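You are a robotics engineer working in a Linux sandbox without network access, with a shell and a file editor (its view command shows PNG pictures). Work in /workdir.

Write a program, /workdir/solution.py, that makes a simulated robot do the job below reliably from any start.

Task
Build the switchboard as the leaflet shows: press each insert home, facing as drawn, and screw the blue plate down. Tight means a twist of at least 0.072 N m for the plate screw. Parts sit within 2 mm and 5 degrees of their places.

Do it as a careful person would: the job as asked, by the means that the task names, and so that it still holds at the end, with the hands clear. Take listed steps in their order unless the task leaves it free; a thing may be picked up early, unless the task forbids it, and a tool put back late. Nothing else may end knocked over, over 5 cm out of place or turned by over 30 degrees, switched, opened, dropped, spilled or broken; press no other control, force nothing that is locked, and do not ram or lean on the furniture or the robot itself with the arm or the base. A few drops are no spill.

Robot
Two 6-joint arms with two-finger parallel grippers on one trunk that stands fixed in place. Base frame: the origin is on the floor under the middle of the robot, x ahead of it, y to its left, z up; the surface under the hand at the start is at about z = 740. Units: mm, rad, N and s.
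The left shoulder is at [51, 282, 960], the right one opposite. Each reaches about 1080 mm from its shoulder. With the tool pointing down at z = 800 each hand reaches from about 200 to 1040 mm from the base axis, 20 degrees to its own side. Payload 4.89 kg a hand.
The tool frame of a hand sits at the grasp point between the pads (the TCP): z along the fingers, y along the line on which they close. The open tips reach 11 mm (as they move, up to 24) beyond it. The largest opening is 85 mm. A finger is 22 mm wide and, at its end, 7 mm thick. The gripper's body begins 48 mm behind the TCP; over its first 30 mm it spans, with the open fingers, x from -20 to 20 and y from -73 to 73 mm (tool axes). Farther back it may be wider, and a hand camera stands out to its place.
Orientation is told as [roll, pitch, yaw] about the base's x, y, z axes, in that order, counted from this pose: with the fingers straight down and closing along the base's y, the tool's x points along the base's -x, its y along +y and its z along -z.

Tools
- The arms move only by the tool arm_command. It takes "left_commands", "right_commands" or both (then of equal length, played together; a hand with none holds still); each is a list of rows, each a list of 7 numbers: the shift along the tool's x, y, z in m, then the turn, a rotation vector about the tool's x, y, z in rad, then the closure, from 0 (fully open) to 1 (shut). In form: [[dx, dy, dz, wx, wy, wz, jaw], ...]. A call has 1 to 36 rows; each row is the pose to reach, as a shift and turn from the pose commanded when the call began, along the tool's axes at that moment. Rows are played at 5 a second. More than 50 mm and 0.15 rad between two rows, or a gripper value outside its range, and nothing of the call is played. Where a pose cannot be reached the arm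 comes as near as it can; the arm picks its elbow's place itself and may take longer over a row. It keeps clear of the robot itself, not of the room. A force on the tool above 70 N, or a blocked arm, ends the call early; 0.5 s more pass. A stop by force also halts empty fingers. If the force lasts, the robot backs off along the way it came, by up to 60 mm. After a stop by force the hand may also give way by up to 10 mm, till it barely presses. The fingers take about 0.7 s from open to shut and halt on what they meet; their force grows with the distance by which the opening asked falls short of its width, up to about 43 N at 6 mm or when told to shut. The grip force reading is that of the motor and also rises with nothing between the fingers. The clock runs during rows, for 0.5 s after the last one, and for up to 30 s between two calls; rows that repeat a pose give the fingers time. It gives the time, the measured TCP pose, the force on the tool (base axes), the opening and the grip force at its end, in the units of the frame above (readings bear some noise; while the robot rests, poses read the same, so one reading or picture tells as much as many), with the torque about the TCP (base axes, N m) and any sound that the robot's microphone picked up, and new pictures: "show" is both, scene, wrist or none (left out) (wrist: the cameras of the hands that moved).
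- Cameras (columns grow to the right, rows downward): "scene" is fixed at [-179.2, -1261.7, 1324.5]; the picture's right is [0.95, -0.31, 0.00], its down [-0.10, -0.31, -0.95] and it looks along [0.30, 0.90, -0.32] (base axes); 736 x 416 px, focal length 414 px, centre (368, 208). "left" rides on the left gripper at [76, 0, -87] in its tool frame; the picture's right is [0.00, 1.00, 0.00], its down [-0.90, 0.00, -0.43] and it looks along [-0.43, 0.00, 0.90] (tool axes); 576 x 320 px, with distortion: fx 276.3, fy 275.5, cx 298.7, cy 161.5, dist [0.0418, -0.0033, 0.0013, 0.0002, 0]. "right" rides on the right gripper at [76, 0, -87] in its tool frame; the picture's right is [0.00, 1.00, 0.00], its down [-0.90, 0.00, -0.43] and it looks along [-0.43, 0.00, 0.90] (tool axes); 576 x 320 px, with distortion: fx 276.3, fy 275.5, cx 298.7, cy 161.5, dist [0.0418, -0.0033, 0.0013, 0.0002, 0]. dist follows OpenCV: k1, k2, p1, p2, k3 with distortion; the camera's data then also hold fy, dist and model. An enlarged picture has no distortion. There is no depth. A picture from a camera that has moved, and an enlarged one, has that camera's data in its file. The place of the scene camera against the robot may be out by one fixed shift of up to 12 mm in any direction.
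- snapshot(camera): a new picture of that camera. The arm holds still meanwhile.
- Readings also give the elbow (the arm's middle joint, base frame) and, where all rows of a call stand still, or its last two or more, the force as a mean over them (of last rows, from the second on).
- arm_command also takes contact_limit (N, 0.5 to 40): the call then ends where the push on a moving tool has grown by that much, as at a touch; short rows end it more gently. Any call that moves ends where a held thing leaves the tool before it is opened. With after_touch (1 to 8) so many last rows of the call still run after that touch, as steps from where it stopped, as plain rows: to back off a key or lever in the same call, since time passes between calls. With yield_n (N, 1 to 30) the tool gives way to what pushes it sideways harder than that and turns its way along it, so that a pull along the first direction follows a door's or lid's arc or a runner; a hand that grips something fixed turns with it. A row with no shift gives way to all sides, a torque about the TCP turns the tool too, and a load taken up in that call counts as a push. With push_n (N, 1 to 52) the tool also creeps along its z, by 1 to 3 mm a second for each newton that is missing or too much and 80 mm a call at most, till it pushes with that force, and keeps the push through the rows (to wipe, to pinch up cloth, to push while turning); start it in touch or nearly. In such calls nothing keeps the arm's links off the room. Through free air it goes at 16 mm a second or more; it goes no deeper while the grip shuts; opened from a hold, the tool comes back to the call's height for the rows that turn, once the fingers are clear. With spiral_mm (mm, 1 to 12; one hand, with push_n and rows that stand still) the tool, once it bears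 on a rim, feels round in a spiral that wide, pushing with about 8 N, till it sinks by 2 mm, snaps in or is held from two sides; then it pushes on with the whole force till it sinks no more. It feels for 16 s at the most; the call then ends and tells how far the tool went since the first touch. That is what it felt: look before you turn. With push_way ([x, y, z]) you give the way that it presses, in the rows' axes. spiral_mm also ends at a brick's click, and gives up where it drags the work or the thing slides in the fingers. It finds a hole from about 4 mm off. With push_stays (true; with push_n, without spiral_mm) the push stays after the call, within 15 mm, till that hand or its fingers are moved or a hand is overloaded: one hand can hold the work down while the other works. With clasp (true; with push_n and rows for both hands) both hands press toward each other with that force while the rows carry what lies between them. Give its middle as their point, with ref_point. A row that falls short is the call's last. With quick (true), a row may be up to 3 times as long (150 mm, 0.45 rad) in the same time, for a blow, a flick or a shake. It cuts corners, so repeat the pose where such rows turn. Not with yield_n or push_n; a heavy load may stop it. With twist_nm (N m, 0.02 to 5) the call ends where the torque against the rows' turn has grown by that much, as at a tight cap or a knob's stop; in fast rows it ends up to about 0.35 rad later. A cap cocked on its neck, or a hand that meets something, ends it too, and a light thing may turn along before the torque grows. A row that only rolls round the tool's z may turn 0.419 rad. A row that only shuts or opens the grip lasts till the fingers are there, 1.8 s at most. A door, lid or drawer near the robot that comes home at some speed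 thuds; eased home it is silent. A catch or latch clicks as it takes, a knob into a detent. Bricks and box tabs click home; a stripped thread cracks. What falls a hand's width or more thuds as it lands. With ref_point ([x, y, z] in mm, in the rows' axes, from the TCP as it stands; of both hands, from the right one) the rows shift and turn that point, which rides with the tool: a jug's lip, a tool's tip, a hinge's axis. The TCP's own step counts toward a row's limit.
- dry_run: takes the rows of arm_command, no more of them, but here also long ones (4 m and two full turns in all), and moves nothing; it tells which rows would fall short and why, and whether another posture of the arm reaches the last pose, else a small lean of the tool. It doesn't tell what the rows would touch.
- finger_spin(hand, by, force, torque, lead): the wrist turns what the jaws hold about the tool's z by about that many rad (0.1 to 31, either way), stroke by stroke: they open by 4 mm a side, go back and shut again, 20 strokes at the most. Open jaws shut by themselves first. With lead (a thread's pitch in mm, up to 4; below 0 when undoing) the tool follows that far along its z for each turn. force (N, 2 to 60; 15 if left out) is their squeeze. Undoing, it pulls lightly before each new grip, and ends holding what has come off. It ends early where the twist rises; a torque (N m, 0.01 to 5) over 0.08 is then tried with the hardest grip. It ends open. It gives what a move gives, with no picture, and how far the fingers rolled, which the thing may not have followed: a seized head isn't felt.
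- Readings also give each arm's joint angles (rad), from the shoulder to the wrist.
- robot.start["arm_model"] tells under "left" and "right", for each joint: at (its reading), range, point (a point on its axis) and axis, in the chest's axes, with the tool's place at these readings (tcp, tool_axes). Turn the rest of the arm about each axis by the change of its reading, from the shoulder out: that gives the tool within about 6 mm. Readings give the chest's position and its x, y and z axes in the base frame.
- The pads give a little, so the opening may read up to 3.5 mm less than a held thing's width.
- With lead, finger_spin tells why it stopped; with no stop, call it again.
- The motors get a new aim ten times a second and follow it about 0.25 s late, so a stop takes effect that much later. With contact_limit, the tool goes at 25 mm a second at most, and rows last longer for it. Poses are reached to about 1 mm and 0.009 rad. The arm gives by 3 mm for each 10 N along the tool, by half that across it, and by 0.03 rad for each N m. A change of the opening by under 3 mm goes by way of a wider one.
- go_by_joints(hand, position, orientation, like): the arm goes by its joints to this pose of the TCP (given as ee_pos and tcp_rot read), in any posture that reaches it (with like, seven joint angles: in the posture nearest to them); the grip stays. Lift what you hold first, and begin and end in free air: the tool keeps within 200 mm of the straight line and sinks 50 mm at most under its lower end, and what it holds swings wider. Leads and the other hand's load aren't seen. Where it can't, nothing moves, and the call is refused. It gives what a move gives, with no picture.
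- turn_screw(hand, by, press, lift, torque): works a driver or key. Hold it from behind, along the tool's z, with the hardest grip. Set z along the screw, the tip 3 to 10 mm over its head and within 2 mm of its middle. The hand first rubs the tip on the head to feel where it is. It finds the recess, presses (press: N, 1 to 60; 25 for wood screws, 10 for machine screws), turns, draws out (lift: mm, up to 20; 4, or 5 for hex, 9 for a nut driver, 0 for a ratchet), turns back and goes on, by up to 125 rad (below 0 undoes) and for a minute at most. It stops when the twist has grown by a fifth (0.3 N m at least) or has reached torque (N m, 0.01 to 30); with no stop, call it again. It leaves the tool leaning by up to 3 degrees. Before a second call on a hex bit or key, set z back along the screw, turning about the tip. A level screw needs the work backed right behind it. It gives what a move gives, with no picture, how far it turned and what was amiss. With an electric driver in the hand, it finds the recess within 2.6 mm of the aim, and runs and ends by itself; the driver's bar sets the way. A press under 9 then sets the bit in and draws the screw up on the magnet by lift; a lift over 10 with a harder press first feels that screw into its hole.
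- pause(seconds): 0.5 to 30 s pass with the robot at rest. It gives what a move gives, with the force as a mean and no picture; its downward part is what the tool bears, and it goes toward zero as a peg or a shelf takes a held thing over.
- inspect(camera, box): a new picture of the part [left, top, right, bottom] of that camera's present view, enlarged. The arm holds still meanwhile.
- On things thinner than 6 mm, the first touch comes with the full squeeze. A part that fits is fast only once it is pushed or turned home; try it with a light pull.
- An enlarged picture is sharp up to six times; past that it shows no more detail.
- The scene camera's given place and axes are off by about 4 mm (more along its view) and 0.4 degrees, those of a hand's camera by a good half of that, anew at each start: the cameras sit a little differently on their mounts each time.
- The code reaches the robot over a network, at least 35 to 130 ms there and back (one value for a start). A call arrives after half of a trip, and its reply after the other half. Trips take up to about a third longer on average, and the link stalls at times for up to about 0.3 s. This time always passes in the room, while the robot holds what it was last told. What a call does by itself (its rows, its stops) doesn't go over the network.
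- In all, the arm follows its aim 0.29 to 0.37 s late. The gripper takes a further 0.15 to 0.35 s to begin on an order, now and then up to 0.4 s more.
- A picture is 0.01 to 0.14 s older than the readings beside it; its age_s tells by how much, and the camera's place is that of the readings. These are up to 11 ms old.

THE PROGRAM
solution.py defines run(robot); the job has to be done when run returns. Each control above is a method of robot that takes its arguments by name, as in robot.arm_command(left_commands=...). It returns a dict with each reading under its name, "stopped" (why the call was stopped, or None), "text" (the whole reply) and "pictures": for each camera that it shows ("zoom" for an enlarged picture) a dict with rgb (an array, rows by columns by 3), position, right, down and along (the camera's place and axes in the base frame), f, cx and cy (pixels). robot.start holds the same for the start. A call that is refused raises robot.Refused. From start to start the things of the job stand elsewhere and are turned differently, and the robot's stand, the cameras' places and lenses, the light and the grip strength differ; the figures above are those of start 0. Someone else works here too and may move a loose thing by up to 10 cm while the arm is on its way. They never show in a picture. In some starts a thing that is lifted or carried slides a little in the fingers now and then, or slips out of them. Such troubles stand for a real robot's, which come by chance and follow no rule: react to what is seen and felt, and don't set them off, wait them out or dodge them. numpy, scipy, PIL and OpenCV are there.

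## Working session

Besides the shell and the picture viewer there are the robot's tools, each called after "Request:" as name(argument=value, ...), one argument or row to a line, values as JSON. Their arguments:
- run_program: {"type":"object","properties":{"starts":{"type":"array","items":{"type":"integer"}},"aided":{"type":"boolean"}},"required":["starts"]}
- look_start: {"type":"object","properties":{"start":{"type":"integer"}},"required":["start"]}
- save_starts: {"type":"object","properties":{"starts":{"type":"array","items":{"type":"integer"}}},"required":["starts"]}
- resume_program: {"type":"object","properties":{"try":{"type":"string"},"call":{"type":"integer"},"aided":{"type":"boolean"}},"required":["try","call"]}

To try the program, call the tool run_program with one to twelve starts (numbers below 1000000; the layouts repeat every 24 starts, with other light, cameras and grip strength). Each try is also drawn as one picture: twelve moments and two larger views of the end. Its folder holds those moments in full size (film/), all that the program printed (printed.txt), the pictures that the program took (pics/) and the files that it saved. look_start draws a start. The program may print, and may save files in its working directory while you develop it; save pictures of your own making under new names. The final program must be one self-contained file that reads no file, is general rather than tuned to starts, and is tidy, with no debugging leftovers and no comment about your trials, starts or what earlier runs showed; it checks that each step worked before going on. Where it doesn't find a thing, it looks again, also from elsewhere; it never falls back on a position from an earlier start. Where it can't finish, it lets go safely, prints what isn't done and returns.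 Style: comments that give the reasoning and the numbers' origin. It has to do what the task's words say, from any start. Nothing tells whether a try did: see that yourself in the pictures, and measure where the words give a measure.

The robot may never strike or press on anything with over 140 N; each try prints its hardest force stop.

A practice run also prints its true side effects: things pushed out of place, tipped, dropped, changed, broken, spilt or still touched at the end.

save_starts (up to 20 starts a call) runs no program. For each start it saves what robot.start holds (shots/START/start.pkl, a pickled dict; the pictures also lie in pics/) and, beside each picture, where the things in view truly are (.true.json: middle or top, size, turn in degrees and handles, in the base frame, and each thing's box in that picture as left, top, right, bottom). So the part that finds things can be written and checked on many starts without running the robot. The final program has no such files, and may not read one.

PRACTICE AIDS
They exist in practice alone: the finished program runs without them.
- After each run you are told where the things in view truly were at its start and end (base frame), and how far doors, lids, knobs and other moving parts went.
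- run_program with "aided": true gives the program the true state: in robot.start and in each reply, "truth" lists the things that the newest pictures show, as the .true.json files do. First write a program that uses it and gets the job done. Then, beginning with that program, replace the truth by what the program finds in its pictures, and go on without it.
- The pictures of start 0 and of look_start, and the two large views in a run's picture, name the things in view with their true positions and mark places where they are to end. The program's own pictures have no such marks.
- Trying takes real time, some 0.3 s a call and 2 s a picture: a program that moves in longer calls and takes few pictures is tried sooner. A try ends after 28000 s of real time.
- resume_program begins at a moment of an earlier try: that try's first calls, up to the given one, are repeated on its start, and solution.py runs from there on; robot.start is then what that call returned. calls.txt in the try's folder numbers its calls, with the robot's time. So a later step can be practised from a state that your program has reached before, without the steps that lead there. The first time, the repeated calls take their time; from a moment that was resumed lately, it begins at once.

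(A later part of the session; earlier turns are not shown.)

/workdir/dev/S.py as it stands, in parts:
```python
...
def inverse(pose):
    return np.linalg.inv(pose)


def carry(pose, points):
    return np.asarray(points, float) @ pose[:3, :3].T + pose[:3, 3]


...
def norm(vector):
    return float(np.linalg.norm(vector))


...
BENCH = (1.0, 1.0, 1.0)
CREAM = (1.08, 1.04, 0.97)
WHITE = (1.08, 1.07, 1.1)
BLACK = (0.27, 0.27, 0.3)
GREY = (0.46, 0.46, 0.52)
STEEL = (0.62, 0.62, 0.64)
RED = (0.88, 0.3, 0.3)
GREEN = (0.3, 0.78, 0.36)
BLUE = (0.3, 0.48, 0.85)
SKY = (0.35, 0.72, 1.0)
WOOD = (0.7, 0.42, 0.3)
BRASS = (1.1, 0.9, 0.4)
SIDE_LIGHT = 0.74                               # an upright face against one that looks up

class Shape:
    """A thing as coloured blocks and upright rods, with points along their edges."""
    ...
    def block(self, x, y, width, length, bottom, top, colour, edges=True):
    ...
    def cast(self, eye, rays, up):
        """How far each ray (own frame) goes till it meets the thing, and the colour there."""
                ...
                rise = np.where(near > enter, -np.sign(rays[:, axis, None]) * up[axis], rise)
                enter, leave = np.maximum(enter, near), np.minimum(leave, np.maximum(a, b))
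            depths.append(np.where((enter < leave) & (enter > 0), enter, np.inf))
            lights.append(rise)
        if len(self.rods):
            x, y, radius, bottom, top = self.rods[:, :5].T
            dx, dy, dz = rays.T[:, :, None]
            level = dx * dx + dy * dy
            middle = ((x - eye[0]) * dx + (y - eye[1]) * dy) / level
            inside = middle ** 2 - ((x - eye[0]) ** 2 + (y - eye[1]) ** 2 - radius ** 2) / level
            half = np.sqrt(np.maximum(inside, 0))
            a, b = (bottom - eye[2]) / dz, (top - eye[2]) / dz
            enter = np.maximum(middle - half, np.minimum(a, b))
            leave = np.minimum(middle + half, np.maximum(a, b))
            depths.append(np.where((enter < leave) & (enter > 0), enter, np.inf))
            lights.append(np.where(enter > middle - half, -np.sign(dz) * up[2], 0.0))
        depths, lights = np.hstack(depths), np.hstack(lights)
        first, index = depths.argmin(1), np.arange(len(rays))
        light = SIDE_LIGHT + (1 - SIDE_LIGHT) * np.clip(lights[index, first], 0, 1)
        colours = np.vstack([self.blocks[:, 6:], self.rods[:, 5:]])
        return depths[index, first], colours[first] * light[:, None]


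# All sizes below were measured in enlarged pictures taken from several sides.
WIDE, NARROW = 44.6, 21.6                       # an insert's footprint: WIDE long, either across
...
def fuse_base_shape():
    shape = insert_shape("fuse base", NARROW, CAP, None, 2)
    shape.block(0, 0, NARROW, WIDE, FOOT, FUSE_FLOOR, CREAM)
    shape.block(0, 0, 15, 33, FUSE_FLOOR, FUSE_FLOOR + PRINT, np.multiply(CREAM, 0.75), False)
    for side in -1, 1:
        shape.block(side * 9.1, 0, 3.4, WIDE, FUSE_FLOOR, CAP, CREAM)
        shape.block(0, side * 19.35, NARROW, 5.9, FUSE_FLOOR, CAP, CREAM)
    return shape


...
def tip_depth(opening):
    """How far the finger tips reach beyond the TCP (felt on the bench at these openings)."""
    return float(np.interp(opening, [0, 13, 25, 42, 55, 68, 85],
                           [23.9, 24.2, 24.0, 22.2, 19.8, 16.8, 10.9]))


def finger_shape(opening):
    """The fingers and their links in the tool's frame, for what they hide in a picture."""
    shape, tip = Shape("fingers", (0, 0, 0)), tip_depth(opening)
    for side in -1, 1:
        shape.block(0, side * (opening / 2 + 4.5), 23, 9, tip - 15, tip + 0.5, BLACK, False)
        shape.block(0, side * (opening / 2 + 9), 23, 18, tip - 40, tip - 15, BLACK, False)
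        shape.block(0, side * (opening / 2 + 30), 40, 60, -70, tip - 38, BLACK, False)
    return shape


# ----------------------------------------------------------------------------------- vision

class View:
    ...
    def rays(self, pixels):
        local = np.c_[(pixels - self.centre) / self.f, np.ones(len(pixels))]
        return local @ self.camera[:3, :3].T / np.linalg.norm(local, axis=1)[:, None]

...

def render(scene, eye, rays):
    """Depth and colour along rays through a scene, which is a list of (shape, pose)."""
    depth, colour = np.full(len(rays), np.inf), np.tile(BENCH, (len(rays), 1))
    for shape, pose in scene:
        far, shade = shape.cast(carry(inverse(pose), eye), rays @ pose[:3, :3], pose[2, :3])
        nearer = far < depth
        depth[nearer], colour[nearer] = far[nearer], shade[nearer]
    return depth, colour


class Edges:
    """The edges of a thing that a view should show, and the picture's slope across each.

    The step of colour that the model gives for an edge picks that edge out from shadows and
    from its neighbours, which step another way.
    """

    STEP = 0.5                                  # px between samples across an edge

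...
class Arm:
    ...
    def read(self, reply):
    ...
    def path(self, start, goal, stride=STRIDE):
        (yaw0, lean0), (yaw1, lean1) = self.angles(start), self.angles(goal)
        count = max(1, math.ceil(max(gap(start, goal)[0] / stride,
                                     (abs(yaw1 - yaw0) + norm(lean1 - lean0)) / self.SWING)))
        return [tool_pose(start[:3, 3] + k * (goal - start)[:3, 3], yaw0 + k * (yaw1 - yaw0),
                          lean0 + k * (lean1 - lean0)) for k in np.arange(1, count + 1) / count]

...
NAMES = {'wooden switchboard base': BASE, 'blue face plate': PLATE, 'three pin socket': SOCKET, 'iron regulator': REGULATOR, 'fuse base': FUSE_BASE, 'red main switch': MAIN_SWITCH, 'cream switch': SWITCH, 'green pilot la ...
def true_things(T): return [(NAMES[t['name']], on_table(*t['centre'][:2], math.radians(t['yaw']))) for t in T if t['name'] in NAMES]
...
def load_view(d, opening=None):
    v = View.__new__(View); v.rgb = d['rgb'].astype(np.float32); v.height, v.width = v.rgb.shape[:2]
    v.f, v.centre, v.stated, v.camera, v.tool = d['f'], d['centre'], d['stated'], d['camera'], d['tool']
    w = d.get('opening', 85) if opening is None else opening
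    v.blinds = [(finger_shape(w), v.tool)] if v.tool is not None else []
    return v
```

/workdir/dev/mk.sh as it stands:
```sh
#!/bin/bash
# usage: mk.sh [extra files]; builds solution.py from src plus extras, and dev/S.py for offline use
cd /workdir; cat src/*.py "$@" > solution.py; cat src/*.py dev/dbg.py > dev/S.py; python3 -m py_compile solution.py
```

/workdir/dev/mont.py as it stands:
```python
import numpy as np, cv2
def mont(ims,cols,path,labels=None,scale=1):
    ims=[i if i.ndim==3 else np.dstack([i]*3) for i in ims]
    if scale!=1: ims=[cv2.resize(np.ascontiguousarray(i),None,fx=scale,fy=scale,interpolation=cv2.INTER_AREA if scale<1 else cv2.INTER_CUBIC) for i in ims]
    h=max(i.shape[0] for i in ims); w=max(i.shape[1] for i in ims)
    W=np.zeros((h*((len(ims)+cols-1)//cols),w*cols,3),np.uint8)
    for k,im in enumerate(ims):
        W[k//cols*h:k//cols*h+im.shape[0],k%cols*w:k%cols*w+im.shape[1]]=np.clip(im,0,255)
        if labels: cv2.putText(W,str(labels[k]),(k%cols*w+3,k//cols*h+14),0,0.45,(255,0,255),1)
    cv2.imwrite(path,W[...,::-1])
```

View /workdir/start0/pics/000_scene.png

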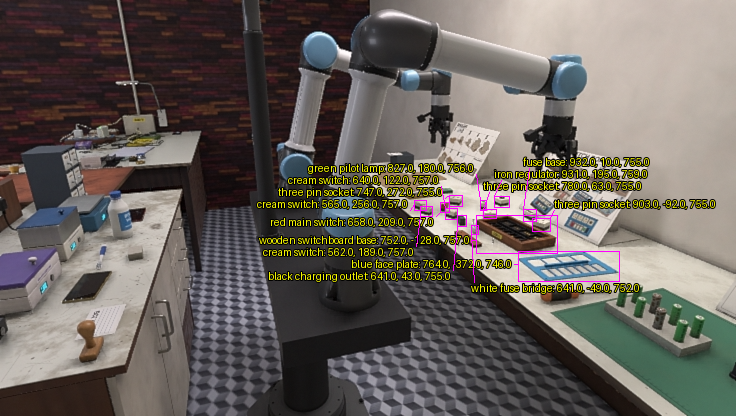

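```bash
cd /workdir && ls v | head -80; for s in 0 6 14 19 20 21; do echo == $s; cat runs/019_start$s/out.txt; done; cat > dev/t4.py <<'E'
import sys; sys.path.insert(0,'dev')
from S import *
from mont import mont
L=pickle.load(open('runs/019_start%s/log.pkl'%sys.argv[1],'rb'))
from collections import Counter
print(Counter((n,d['rgb'].shape) for n,d in L))
mont([d['rgb'] for n,d in L if n=='whole'],3,'v/a.png',scale=0.75)
E
python3 dev/t4.py 0
```

```text
a.png
b.png
c.png
d.png
starts0.png
starts1.png
starts2.png
starts3.png
starts4.png
starts5.png
== 0
cal right [ 1.35  2.76  4.15  0.04  0.09 -0.14] [ 752.2  -128.27  740.24   -0.      0.    -86.31] 0.9937275985663082 5
cal left [-1.05 -3.7  -0.12  0.02 -0.16  0.08] [ 752.53 -127.43  739.27    0.     -0.    -86.42] 0.9901123595505618 5
cream switch Trouble('the left arm stopped short (None)')
== 6
cal right [-0.45 -3.13 -7.31  0.03 -0.03 -0.16] [ 783.14 -143.11  740.87   -0.01    0.    -96.55] 0.9921431689218682 5
cal left [ 0.19  0.33  2.55 -0.2  -0.01  0.14] [ 782.83 -142.33  741.96   -0.      0.    -96.66] 0.9902091677792613 5
== 14
cal right [-0.14 -0.72 -2.24  0.03 -0.34  0.04] [ 874.   -199.22  741.26   -0.01    0.01  -60.53] 0.9943206640454347 5
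cal left [ 0.12 -0.15  3.89  0.21  0.01  0.13] [ 873.42 -199.93  740.08    0.03    0.01  -60.56] 0.994447015270708 5
main switch Trouble('the left arm stopped short (None)')
fuse bridge Trouble('the left arm stopped short (None)')
screw Trouble('the left arm stopped short (None)')
== 19
cal right [ 1.02 -0.32  2.93 -0.25  0.24 -0.23] [569.72  29.46 740.66  -0.    -0.   -98.27] 0.9955416852429781 5
cal left [ 3.37 -1.53  0.43 -0.07  0.21 -0.04] [568.9   29.48 740.5   -0.01   0.01 -98.53] 0.9959677419354839 5
socket Trouble('the left arm stopped short (stopped in row 3 (left hand): the held thing left the tool; the commanded pose is now the measured one)')
== 20
cal right [ 1.49 -0.19  2.76 -0.23  0.3  -0.34] [ 904.93 -203.46  740.      0.      0.   -161.46] 0.9832615973218556 5
cal left [-0.78 -1.2   1.77  0.19  0.13 -0.01] [ 903.91 -203.38  741.93   -0.     -0.   -161.68] 0.9869402985074627 5
main switch Trouble('the left arm stopped short (None)')
screw Trouble('the left arm stopped short (None)')
fuse base Trouble('the left arm stopped short (None)')
== 21
cal right [ 1.04 -0.1  -2.48 -0.18  0.09  0.37] [707.5  -52.72 741.07  -0.     0.   -88.43] 0.9858156028368794 5
cal left [-1.65  1.65 -2.42 -0.03 -0.05  0.27] [707.52 -51.75 740.3   -0.    -0.   -88.28] 0.987603305785124 5
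Counter({('survey', (320, 576, 3)): 32, ('drop', (320, 576, 3)): 12, ('cal', (320, 576, 3)): 10, ('close', (320, 576, 3)): 10, ('whole', (320, 576, 3)): 8, ('first', (320, 576, 3)): 2})
```

View /workdir/v/a.png

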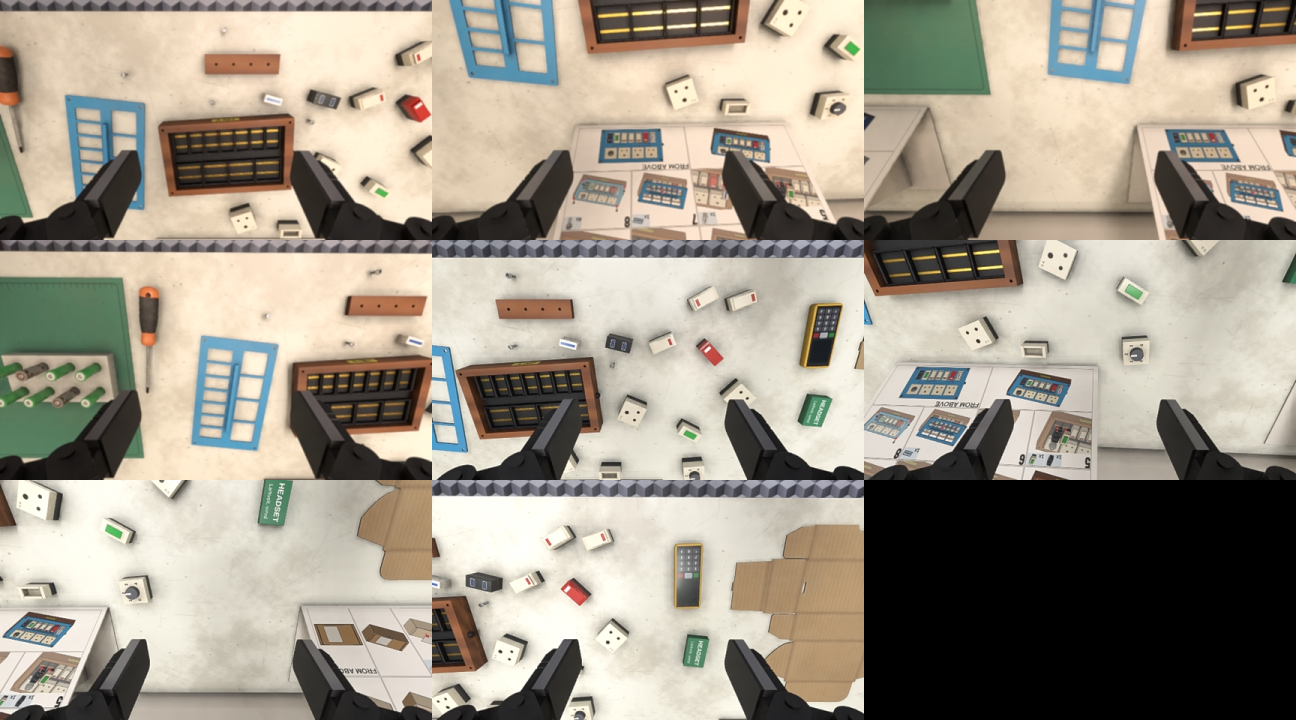

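```bash
cd /workdir && ls runs; ls runs/001*/pics runs/002*/pics 2>/dev/null | head -40; cat > dev/t5.py <<'E'
import sys; sys.path.insert(0,'dev')
from S import *
from mont import mont
ims=[];lab=[]
for s in 0,6,14,19,20,21:
    L=pickle.load(open('runs/019_start%s/log.pkl'%s,'rb'))
    for n,d in L:
        if n=='drop' and d['truth']:
            ims.append(d['rgb'][20:250,130:470]); lab.append('%d %s'%(s,d['shape']))
            print(s,d['shape'],d['hint'].round(),[(t['name'],t['centre'],t['yaw'],t['tilt']) for t in d['truth'] if t['tilt']>0 or (t['name'] in NAMES and t['foot_top_z'][0]>742)])
mont(ims,5,'v/a.png',lab)
E
python3 dev/t5.py
```

```text
002_start1
004_start1
005_start1
006_start1
007_start1
008_start1
009_start4
010_start1
011_start1
012_start1
013_start25
013_start49
013_start73
014_start49
015_start49
016_start49
017_start49
018_start25
019_start0
019_start14
019_start19
019_start20
019_start21
019_start6
runs/002_start1/pics:
000_left.json
000_left.png
000_right.json
000_right.png
000_scene.json
000_scene.png
0 charging outlet [640.  44. 860.] [('black charging outlet', [708.0, 62.0, 751.0], 53.0, 90)]
0 socket [726. -44. 859.] [('three pin socket', [727.0, -56.0, 779.0], -131.0, 0), ('black charging outlet', [708.0, 62.0, 751.0], 53.0, 90)]
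0 pilot lamp [826. 181. 861.] [('three pin socket', [727.0, -56.0, 779.0], -131.0, 0), ('green pilot lamp', [880.0, 161.0, 751.0], 126.0, 90), ('black charging outlet', [708.0, 62.0, 751.0], 53.0, 90)]
0 fuse bridge [640. -50. 855.] [('three pin socket', [727.0, -56.0, 779.0], -131.0, 0), ('green pilot lamp', [880.0, 161.0, 751.0], 126.0, 90), ('black charging outlet', [708.0, 62.0, 751.0], 53.0, 90), ('white fuse bridge', [643.0, -49.0, 747.0], -36.0, 90)]
6 cream switch [722.  69. 856.] [('cream switch', [770.0, 68.0, 751.0], 46.0, 90)]
6 main switch [790. -61. 858.] [('red main switch', [790.0, -65.0, 781.0], 32.0, 0), ('cream switch', [770.0, 68.0, 751.0], 46.0, 90)]
6 pilot lamp [870.  59. 862.] [('red main switch', [790.0, -65.0, 781.0], 32.0, 0), ('cream switch', [770.0, 68.0, 751.0], 46.0, 90), ('green pilot lamp', [910.0, 85.0, 751.0], -12.0, 90)]
6 socket [ 765. -117.  860.] [('three pin socket', [763.0, -124.0, 779.0], -167.0, 0), ('red main switch', [790.0, -65.0, 781.0], 32.0, 0), ('cream switch', [770.0, 68.0, 751.0], 46.0, 90), ('green pilot lamp', [910.0, 85.0, 751.0], -12.0, 90)]
6 screw [ 568. -101.  851.] [('three pin socket', [763.0, -124.0, 779.0], -167.0, 0), ('red main switch', [790.0, -65.0, 781.0], 32.0, 0), ('cream switch', [770.0, 68.0, 751.0], 46.0, 90), ('green pilot lamp', [910.0, 85.0, 751.0], -12.0, 90), ('plate screw', [574.0, -110.0, 743.0], 4.0, 81)]
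14 socket [654. 230. 859.] []
14 cream switch [871. 140. 860.] [('red main switch', [767.0, 39.0, 751.0], -27.0, 90), ('cream switch', [851.0, 84.0, 751.0], 77.0, 90)]
19 screw [ 592. -240.  852.] [('plate screw', [639.0, -169.0, 743.0], -42.0, 80)]
19 cream switch [630. 111. 860.] [('cream switch', [600.0, 105.0, 773.0], 172.0, 81), ('plate screw', [639.0, -169.0, 743.0], -42.0, 80)]
19 regulator [578.  45. 861.] [('iron regulator', [583.0, 49.0, 783.0], 171.0, 0), ('cream switch', [600.0, 105.0, 773.0], 172.0, 81), ('plate screw', [639.0, -169.0, 743.0], -42.0, 80)]
19 fuse base [717.  82. 861.] [('iron regulator', [583.0, 49.0, 783.0], 171.0, 0), ('fuse base', [803.0, 152.0, 751.0], -93.0, 90), ('cream switch', [600.0, 105.0, 773.0], 172.0, 81), ('plate screw', [639.0, -169.0, 743.0], -42.0, 80)]
20 cream switch [809. 273. 860.] [('cream switch', [902.0, 209.0, 751.0], -159.0, 90)]
20 charging outlet [726. 263. 859.] [('red main switch', [731.0, 309.0, 751.0], 50.0, 90), ('cream switch', [902.0, 209.0, 751.0], -159.0, 90), ('black charging outlet', [691.0, 223.0, 751.0], 26.0, 90)]
21 main switch [673. 267. 860.] [('red main switch', [706.0, 258.0, 751.0], -87.0, 90)]
21 cream switch [749. -50. 858.] [('red main switch', [706.0, 258.0, 751.0], -87.0, 90), ('cream switch', [743.0, -78.0, 776.0], -133.0, 14)]
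21 screw [751. 158. 852.] [('red main switch', [706.0, 258.0, 751.0], -87.0, 90), ('cream switch', [743.0, -78.0, 776.0], -133.0, 14), ('plate screw', [713.0, 190.0, 743.0], -171.0, 81)]
21 socket [684.  17. 860.] [('three pin socket', [684.0, 10.0, 779.0], -160.0, 0), ('red main switch', [706.0, 258.0, 751.0], -87.0, 90), ('cream switch', [743.0, -78.0, 776.0], -133.0, 14), ('plate screw', [713.0, 190.0, 743.0], -171.0, 81)]
21 pilot lamp [594. 271. 860.] [('three pin socket', [684.0, 10.0, 779.0], -160.0, 0), ('red main switch', [707.0, 257.0, 751.0], 111.0, 90), ('cream switch', [743.0, -78.0, 776.0], -133.0, 14), ('green pilot lamp', [677.0, 282.0, 751.0], -5.0, 90), ('plate screw', [713.0, 190.0, 743.0], -171.0, 81)]
```

View /workdir/v/a.png

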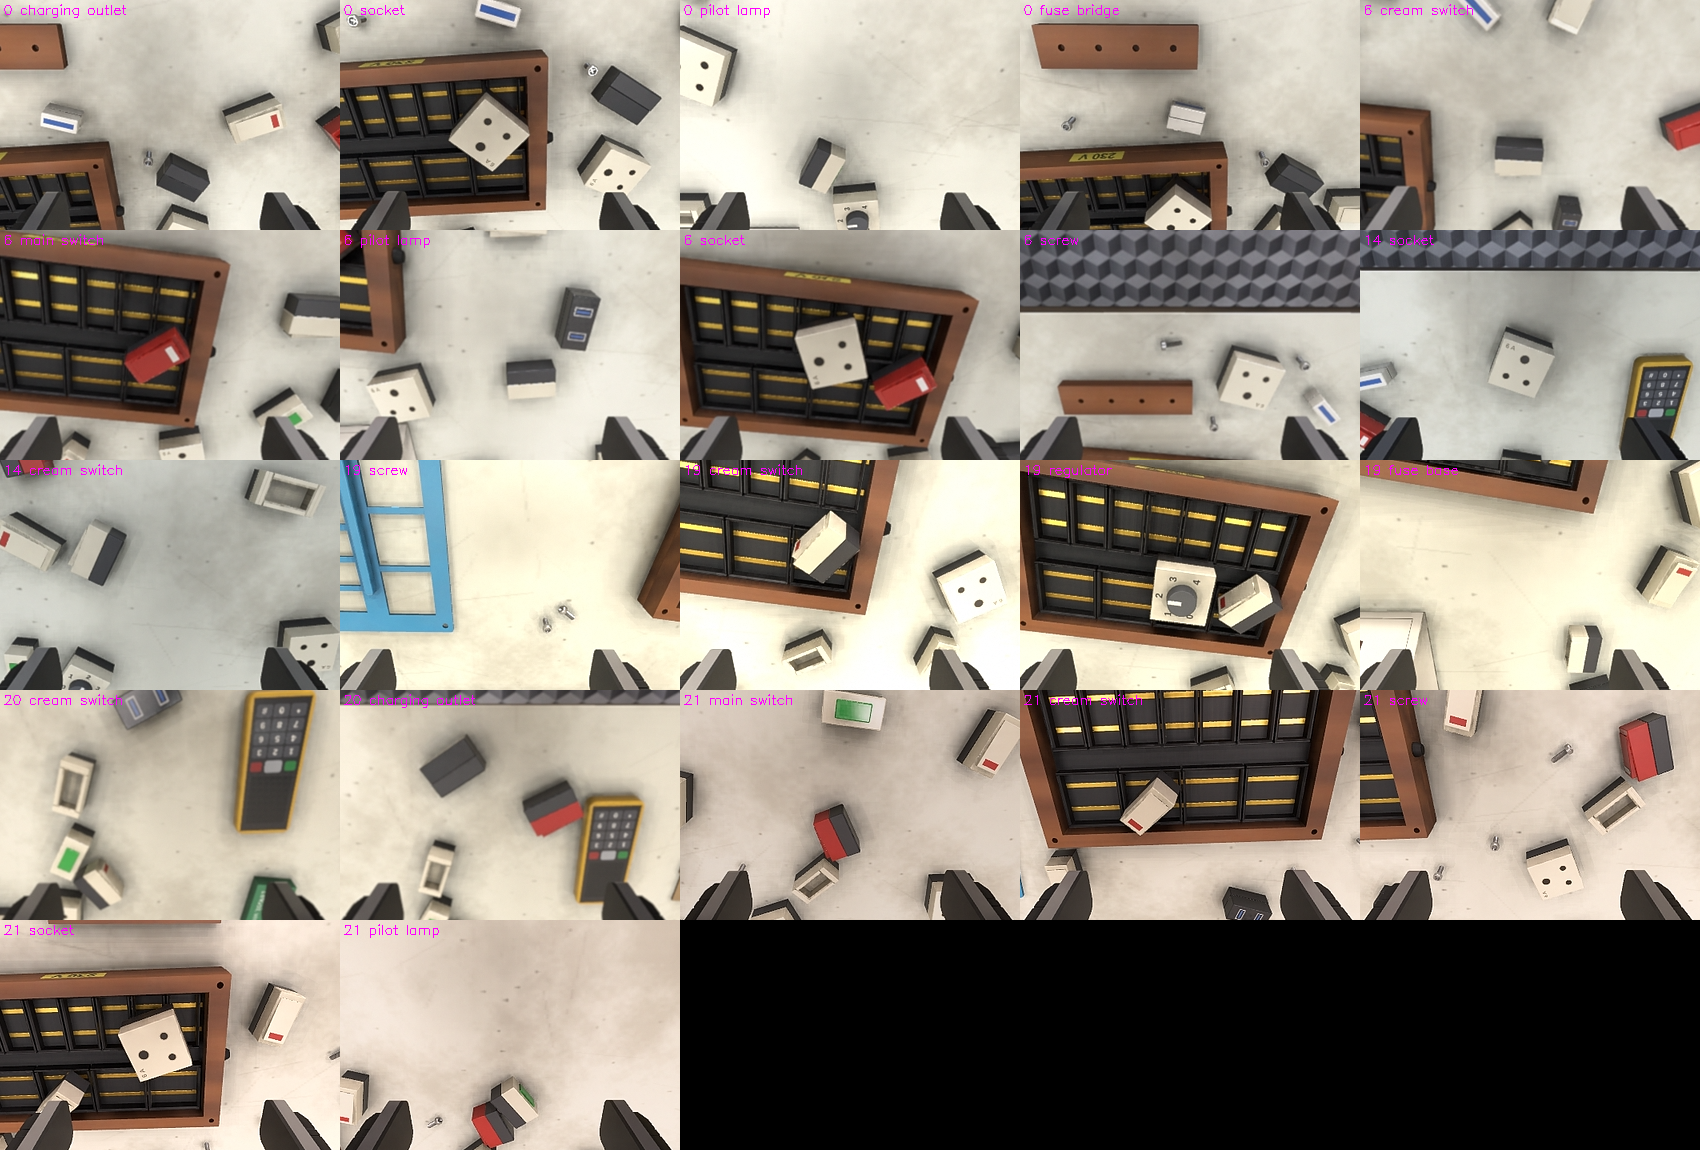

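```bash
cd /workdir && grep -n -i -B1 -A3 "short\|reach" runs/019_start0/calls.txt | head -20; tail -5 runs/019_start0/calls.txt | cut -c1-300; python3 - <<'E'
import re
p='src/30_vision.py'; s=open(p).read()
old=s[s.index('def render('):s.index('class Edges')]
new='''def render(scene, eye, rays):
    """Depth and colour along rays through a scene, which is a list of (shape, pose)."""
    depth, colour = np.full(len(rays), np.inf), np.tile(BENCH, (len(rays), 1))
    for shape, pose in scene:
        line = middle(shape, pose) - eye
        near = np.flatnonzero((rays @ line) ** 2 > line @ line - norm(shape.size) ** 2 / 4)
        if len(near):
            far, shade = shape.cast(carry(inverse(pose), eye), rays[near] @ pose[:3, :3],
                                    pose[2, :3])
            nearer = far < depth[near]
            depth[near[nearer]], colour[near[nearer]] = far[nearer], shade[nearer]
    return depth, colour


'''
s=s.replace(old,new); open(p,'w').write(s)
p='src/20_shapes.py'; s=open(p).read()
s=s.replace('''# All sizes below''','''def middle(shape, pose):
    return carry(pose, [0, 0, shape.size[2] / 2])


# All sizes below''').replace('Shape("fingers", (0, 0, 0))','Shape("fingers", (40, 320, 0))')
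s=s.replace('''            middle = ((x - eye[0]) * dx + (y - eye[1]) * dy) / level
            inside = middle ** 2 -''','''            abreast = ((x - eye[0]) * dx + (y - eye[1]) * dy) / level
            inside = abreast ** 2 -''').replace('middle - half','abreast - half').replace('middle + half','abreast + half')
open(p,'w').write(s)
E
dev/mk.sh; cat > dev/t6.py <<'E'
import sys; sys.path.insert(0,'dev')
from S import *
from mont import mont
from collections import defaultdict
def bench_of(rgb):
    small=cv2.resize(rgb,None,fx=.25,fy=.25,interpolation=cv2.INTER_AREA)
    light=small.min(2); plain=light>0.7*np.percentile(light,90)
    field=np.median(small[plain],0)
    for spread in 0.3,0.2:
        ratio=np.log((small+1)/field)
        plain=((abs(ratio.mean(2))<spread)&(np.ptp(ratio,axis=2)<0.08)).astype(np.float32)[...,None]+1e-4
        blur=lambda a:cv2.GaussianBlur(a,(0,0),12)
        field=blur(small*plain)/blur(plain)[...,None]
    return cv2.resize(field,rgb.shape[1::-1])
st=defaultdict(list); ims=[]
for s in 0,6,14,19,20,21:
    L=pickle.load(open('runs/019_start%s/log.pkl'%s,'rb'))
    T={}
    for n,d in L:
        if n=='survey':
            for t in d['truth']: T[t['name'],tuple(t['centre'])]=t
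    T=true_things(T.values()); print(s,len(T))
    for k,(n,d) in enumerate([x for x in L if x[0]=='whole']):
        v=load_view(d); N=v.rgb/bench_of(v.rgb)
        g=np.mgrid[:320,:576][::-1].reshape(2,-1).T.astype(float); t0=time.time()
        dep,col=render(T+v.blinds,v.camera[:3,3],v.rays(g)); col=col.reshape(320,576,3).astype(np.float32)
        fd=render(v.blinds,v.camera[:3,3],v.rays(g))[0].reshape(320,576)
        ok=(cv2.dilate(col,np.ones((5,5)))-cv2.erode(col,np.ones((5,5)))).max(2)<0.01
        ok&=np.isinf(fd)
        key=np.round(col,2)
        for c in np.unique(key[ok].reshape(-1,3),axis=0):
            m=ok&(key==c).all(2)
            if m.sum()>8: st[tuple(c)].append(np.median(N[m],0))
        if k==4: ims+= [N*200,col*200]
print(time.time()-t0)
for c,a in st.items():
    a=np.array(a); l=np.log(a+.15)
    if len(a)>4: print(np.array(c),len(a),np.median(a,0),'lum sd',l.mean(1).std().round(2),'chroma sd',(l-l.mean(1,keepdims=True)).std(0),np.percentile(a.mean(1),[5,95]))
mont(ims,4,'v/a.png',scale=0.75)
E
python3 dev/t6.py
```

```text
157 234.0 s arm_command
158 234.0 s inspect
159 238.8 s arm_command
160 240.9 s arm_command
161 241.0 s inspect
0 16
6 16
14 16
19 18
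20 16
21 16
1.0639007091522217
[0.2  0.2  0.22] 48 [0.2  0.19 0.19] lum sd 0.27 chroma sd [0.02 0.01 0.02] [0.04 0.26]
[0.27 0.27 0.3 ] 45 [0.26 0.25 0.27] lum sd 0.16 chroma sd [0.01 0.   0.01] [0.22 0.36]
[0.35 0.72 1.  ] 31 [0.4  0.72 0.98] lum sd 0.03 chroma sd [0.03 0.01 0.02] [0.67 0.73]
[0.52 0.31 0.22] 43 [0.37 0.26 0.2 ] lum sd 0.12 chroma sd [0.02 0.   0.02] [0.21 0.37]
[0.65 0.22 0.22] 6 [0.59 0.25 0.24] lum sd 0.08 chroma sd [0.05 0.02 0.03] [0.34 0.46]
[0.7  0.42 0.3 ] 42 [0.67 0.46 0.37] lum sd 0.04 chroma sd [0.01 0.   0.01] [0.47 0.55]
[0.8  0.77 0.72] 42 [0.75 0.72 0.66] lum sd 0.09 chroma sd [0.01 0.01 0.02] [0.6  0.86]
[0.88 0.3  0.3 ] 20 [0.9  0.36 0.36] lum sd 0.05 chroma sd [0.05 0.02 0.03] [0.5  0.59]
[1. 1. 1.] 48 [1.   1.   0.99] lum sd 0.03 chroma sd [0. 0. 0.] [0.96 1.01]
[1.08 1.04 0.97] 42 [1.06 1.07 1.06] lum sd 0.02 chroma sd [0.02 0.01 0.02] [1.02 1.12]
[0.3  0.78 0.36] 20 [0.35 0.79 0.42] lum sd 0.15 chroma sd [0.05 0.09 0.04] [0.48 0.73]
[0.46 0.46 0.52] 22 [0.47 0.48 0.52] lum sd 0.04 chroma sd [0.01 0.   0.01] [0.46 0.54]
[0.81 0.78 0.73] 13 [0.69 0.67 0.63] lum sd 0.06 chroma sd [0.01 0.   0.01] [0.61 0.75]
[0.8  0.79 0.81] 15 [0.69 0.68 0.66] lum sd 0.09 chroma sd [0.01 0.   0.01] [0.56 0.79]
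```

View /workdir/v/a.png

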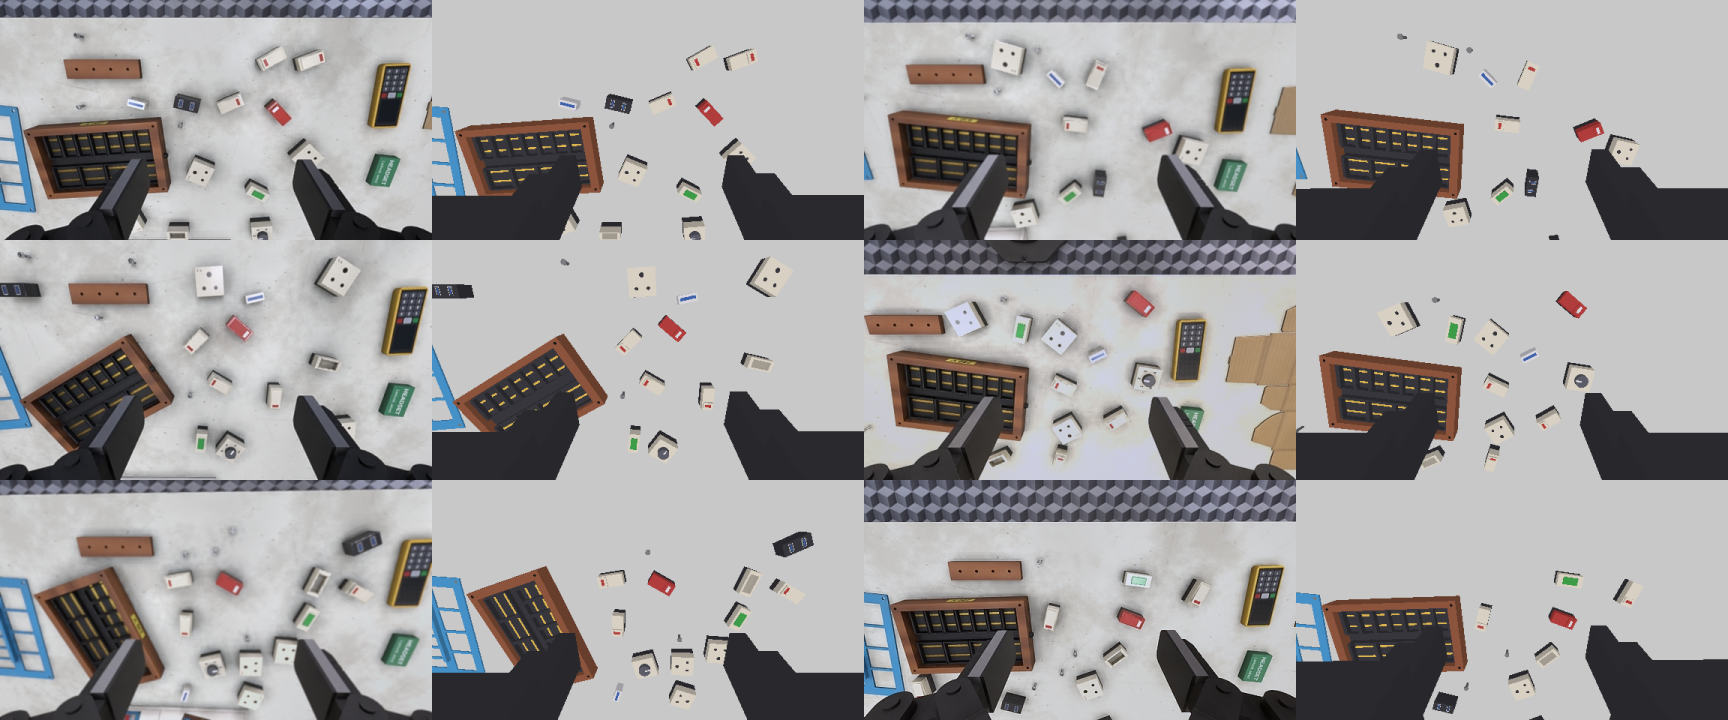

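```bash
cd /workdir && python3 - <<'E'
p='src/20_shapes.py'; s=open(p).read()
s=s.replace('CREAM = (1.08, 1.04, 0.97)','CREAM = (1.07, 1.06, 1.02)').replace('WHITE = (1.08, 1.07, 1.1)','WHITE = (1.07, 1.07, 1.08)')
s=s.replace('RED = (0.88, 0.3, 0.3)','RED = (0.9, 0.35, 0.35)').replace('GREEN = (0.3, 0.78, 0.36)','GREEN = (0.35, 0.79, 0.42)')
s=s.replace('SKY = (0.35, 0.72, 1.0)','SKY = (0.39, 0.72, 0.98)').replace('WOOD = (0.7, 0.42, 0.3)','WOOD = (0.64, 0.44, 0.35)')
s=s.replace('BLACK = (0.27, 0.27, 0.3)','BLACK = (0.27, 0.26, 0.28)').replace('SIDE_LIGHT = 0.74','SIDE_LIGHT = 0.69')
s=s.replace('np.multiply(CREAM, 0.75)','np.multiply(CREAM, 0.64)')
old=s[s.index('def finger_shape'):]
new='''def finger_shape(opening):
    """The fingers and their links in the tool's frame, for what they hide in a picture."""
    shape, tip = Shape("fingers", (40, 240, 0)), tip_depth(opening)
    # Each piece: from and to (back from the tip), its width, and how far it stands out.
    for front, back, width, out in ((-1, 18, 23, 8.5), (18, 30, 28, 12), (30, 40, 28, 22),
                                    (40, 80, 40, 33)):
        for side in -1, 1:
            shape.block(0, side * (opening + out - 1) / 2, width, out + 1, tip - back,
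                        tip - front, BLACK, False)
    return shape
'''
s=s.replace(old,new); open(p,'w').write(s)
E
dev/mk.sh; cat > dev/t7.py <<'E'
import sys; sys.path.insert(0,'dev')
from S import *
from mont import mont
L=pickle.load(open('runs/013_start25/log.pkl','rb')); ims=[]; seen=set()
for n,d in L+pickle.load(open('runs/019_start0/log.pkl','rb')):
    if d['f']<400 and round(d.get('opening',85)/5) not in seen:
        seen.add(round(d.get('opening',85)/5)); v=load_view(d); print(n,d.get('opening'),v.f,v.centre)
        g=np.mgrid[:320,:576][::-1].reshape(2,-1).T.astype(float)
        m=np.isfinite(render(v.blinds,v.camera[:3,3],v.rays(g))[0]).reshape(320,576).astype(np.uint8)
        im=(255*(d['rgb']/255)**0.6).astype(np.uint8); im[cv2.morphologyEx(m,cv2.MORPH_GRADIENT,np.ones((2,2)))>0]=(0,255,0); ims.append(im)
mont(ims,3,'v/a.png')
E
python3 dev/t7.py
```

```text
over 44.8 279.2 [291.3 161.7]
first None 279.2 [291.3 161.7]
```

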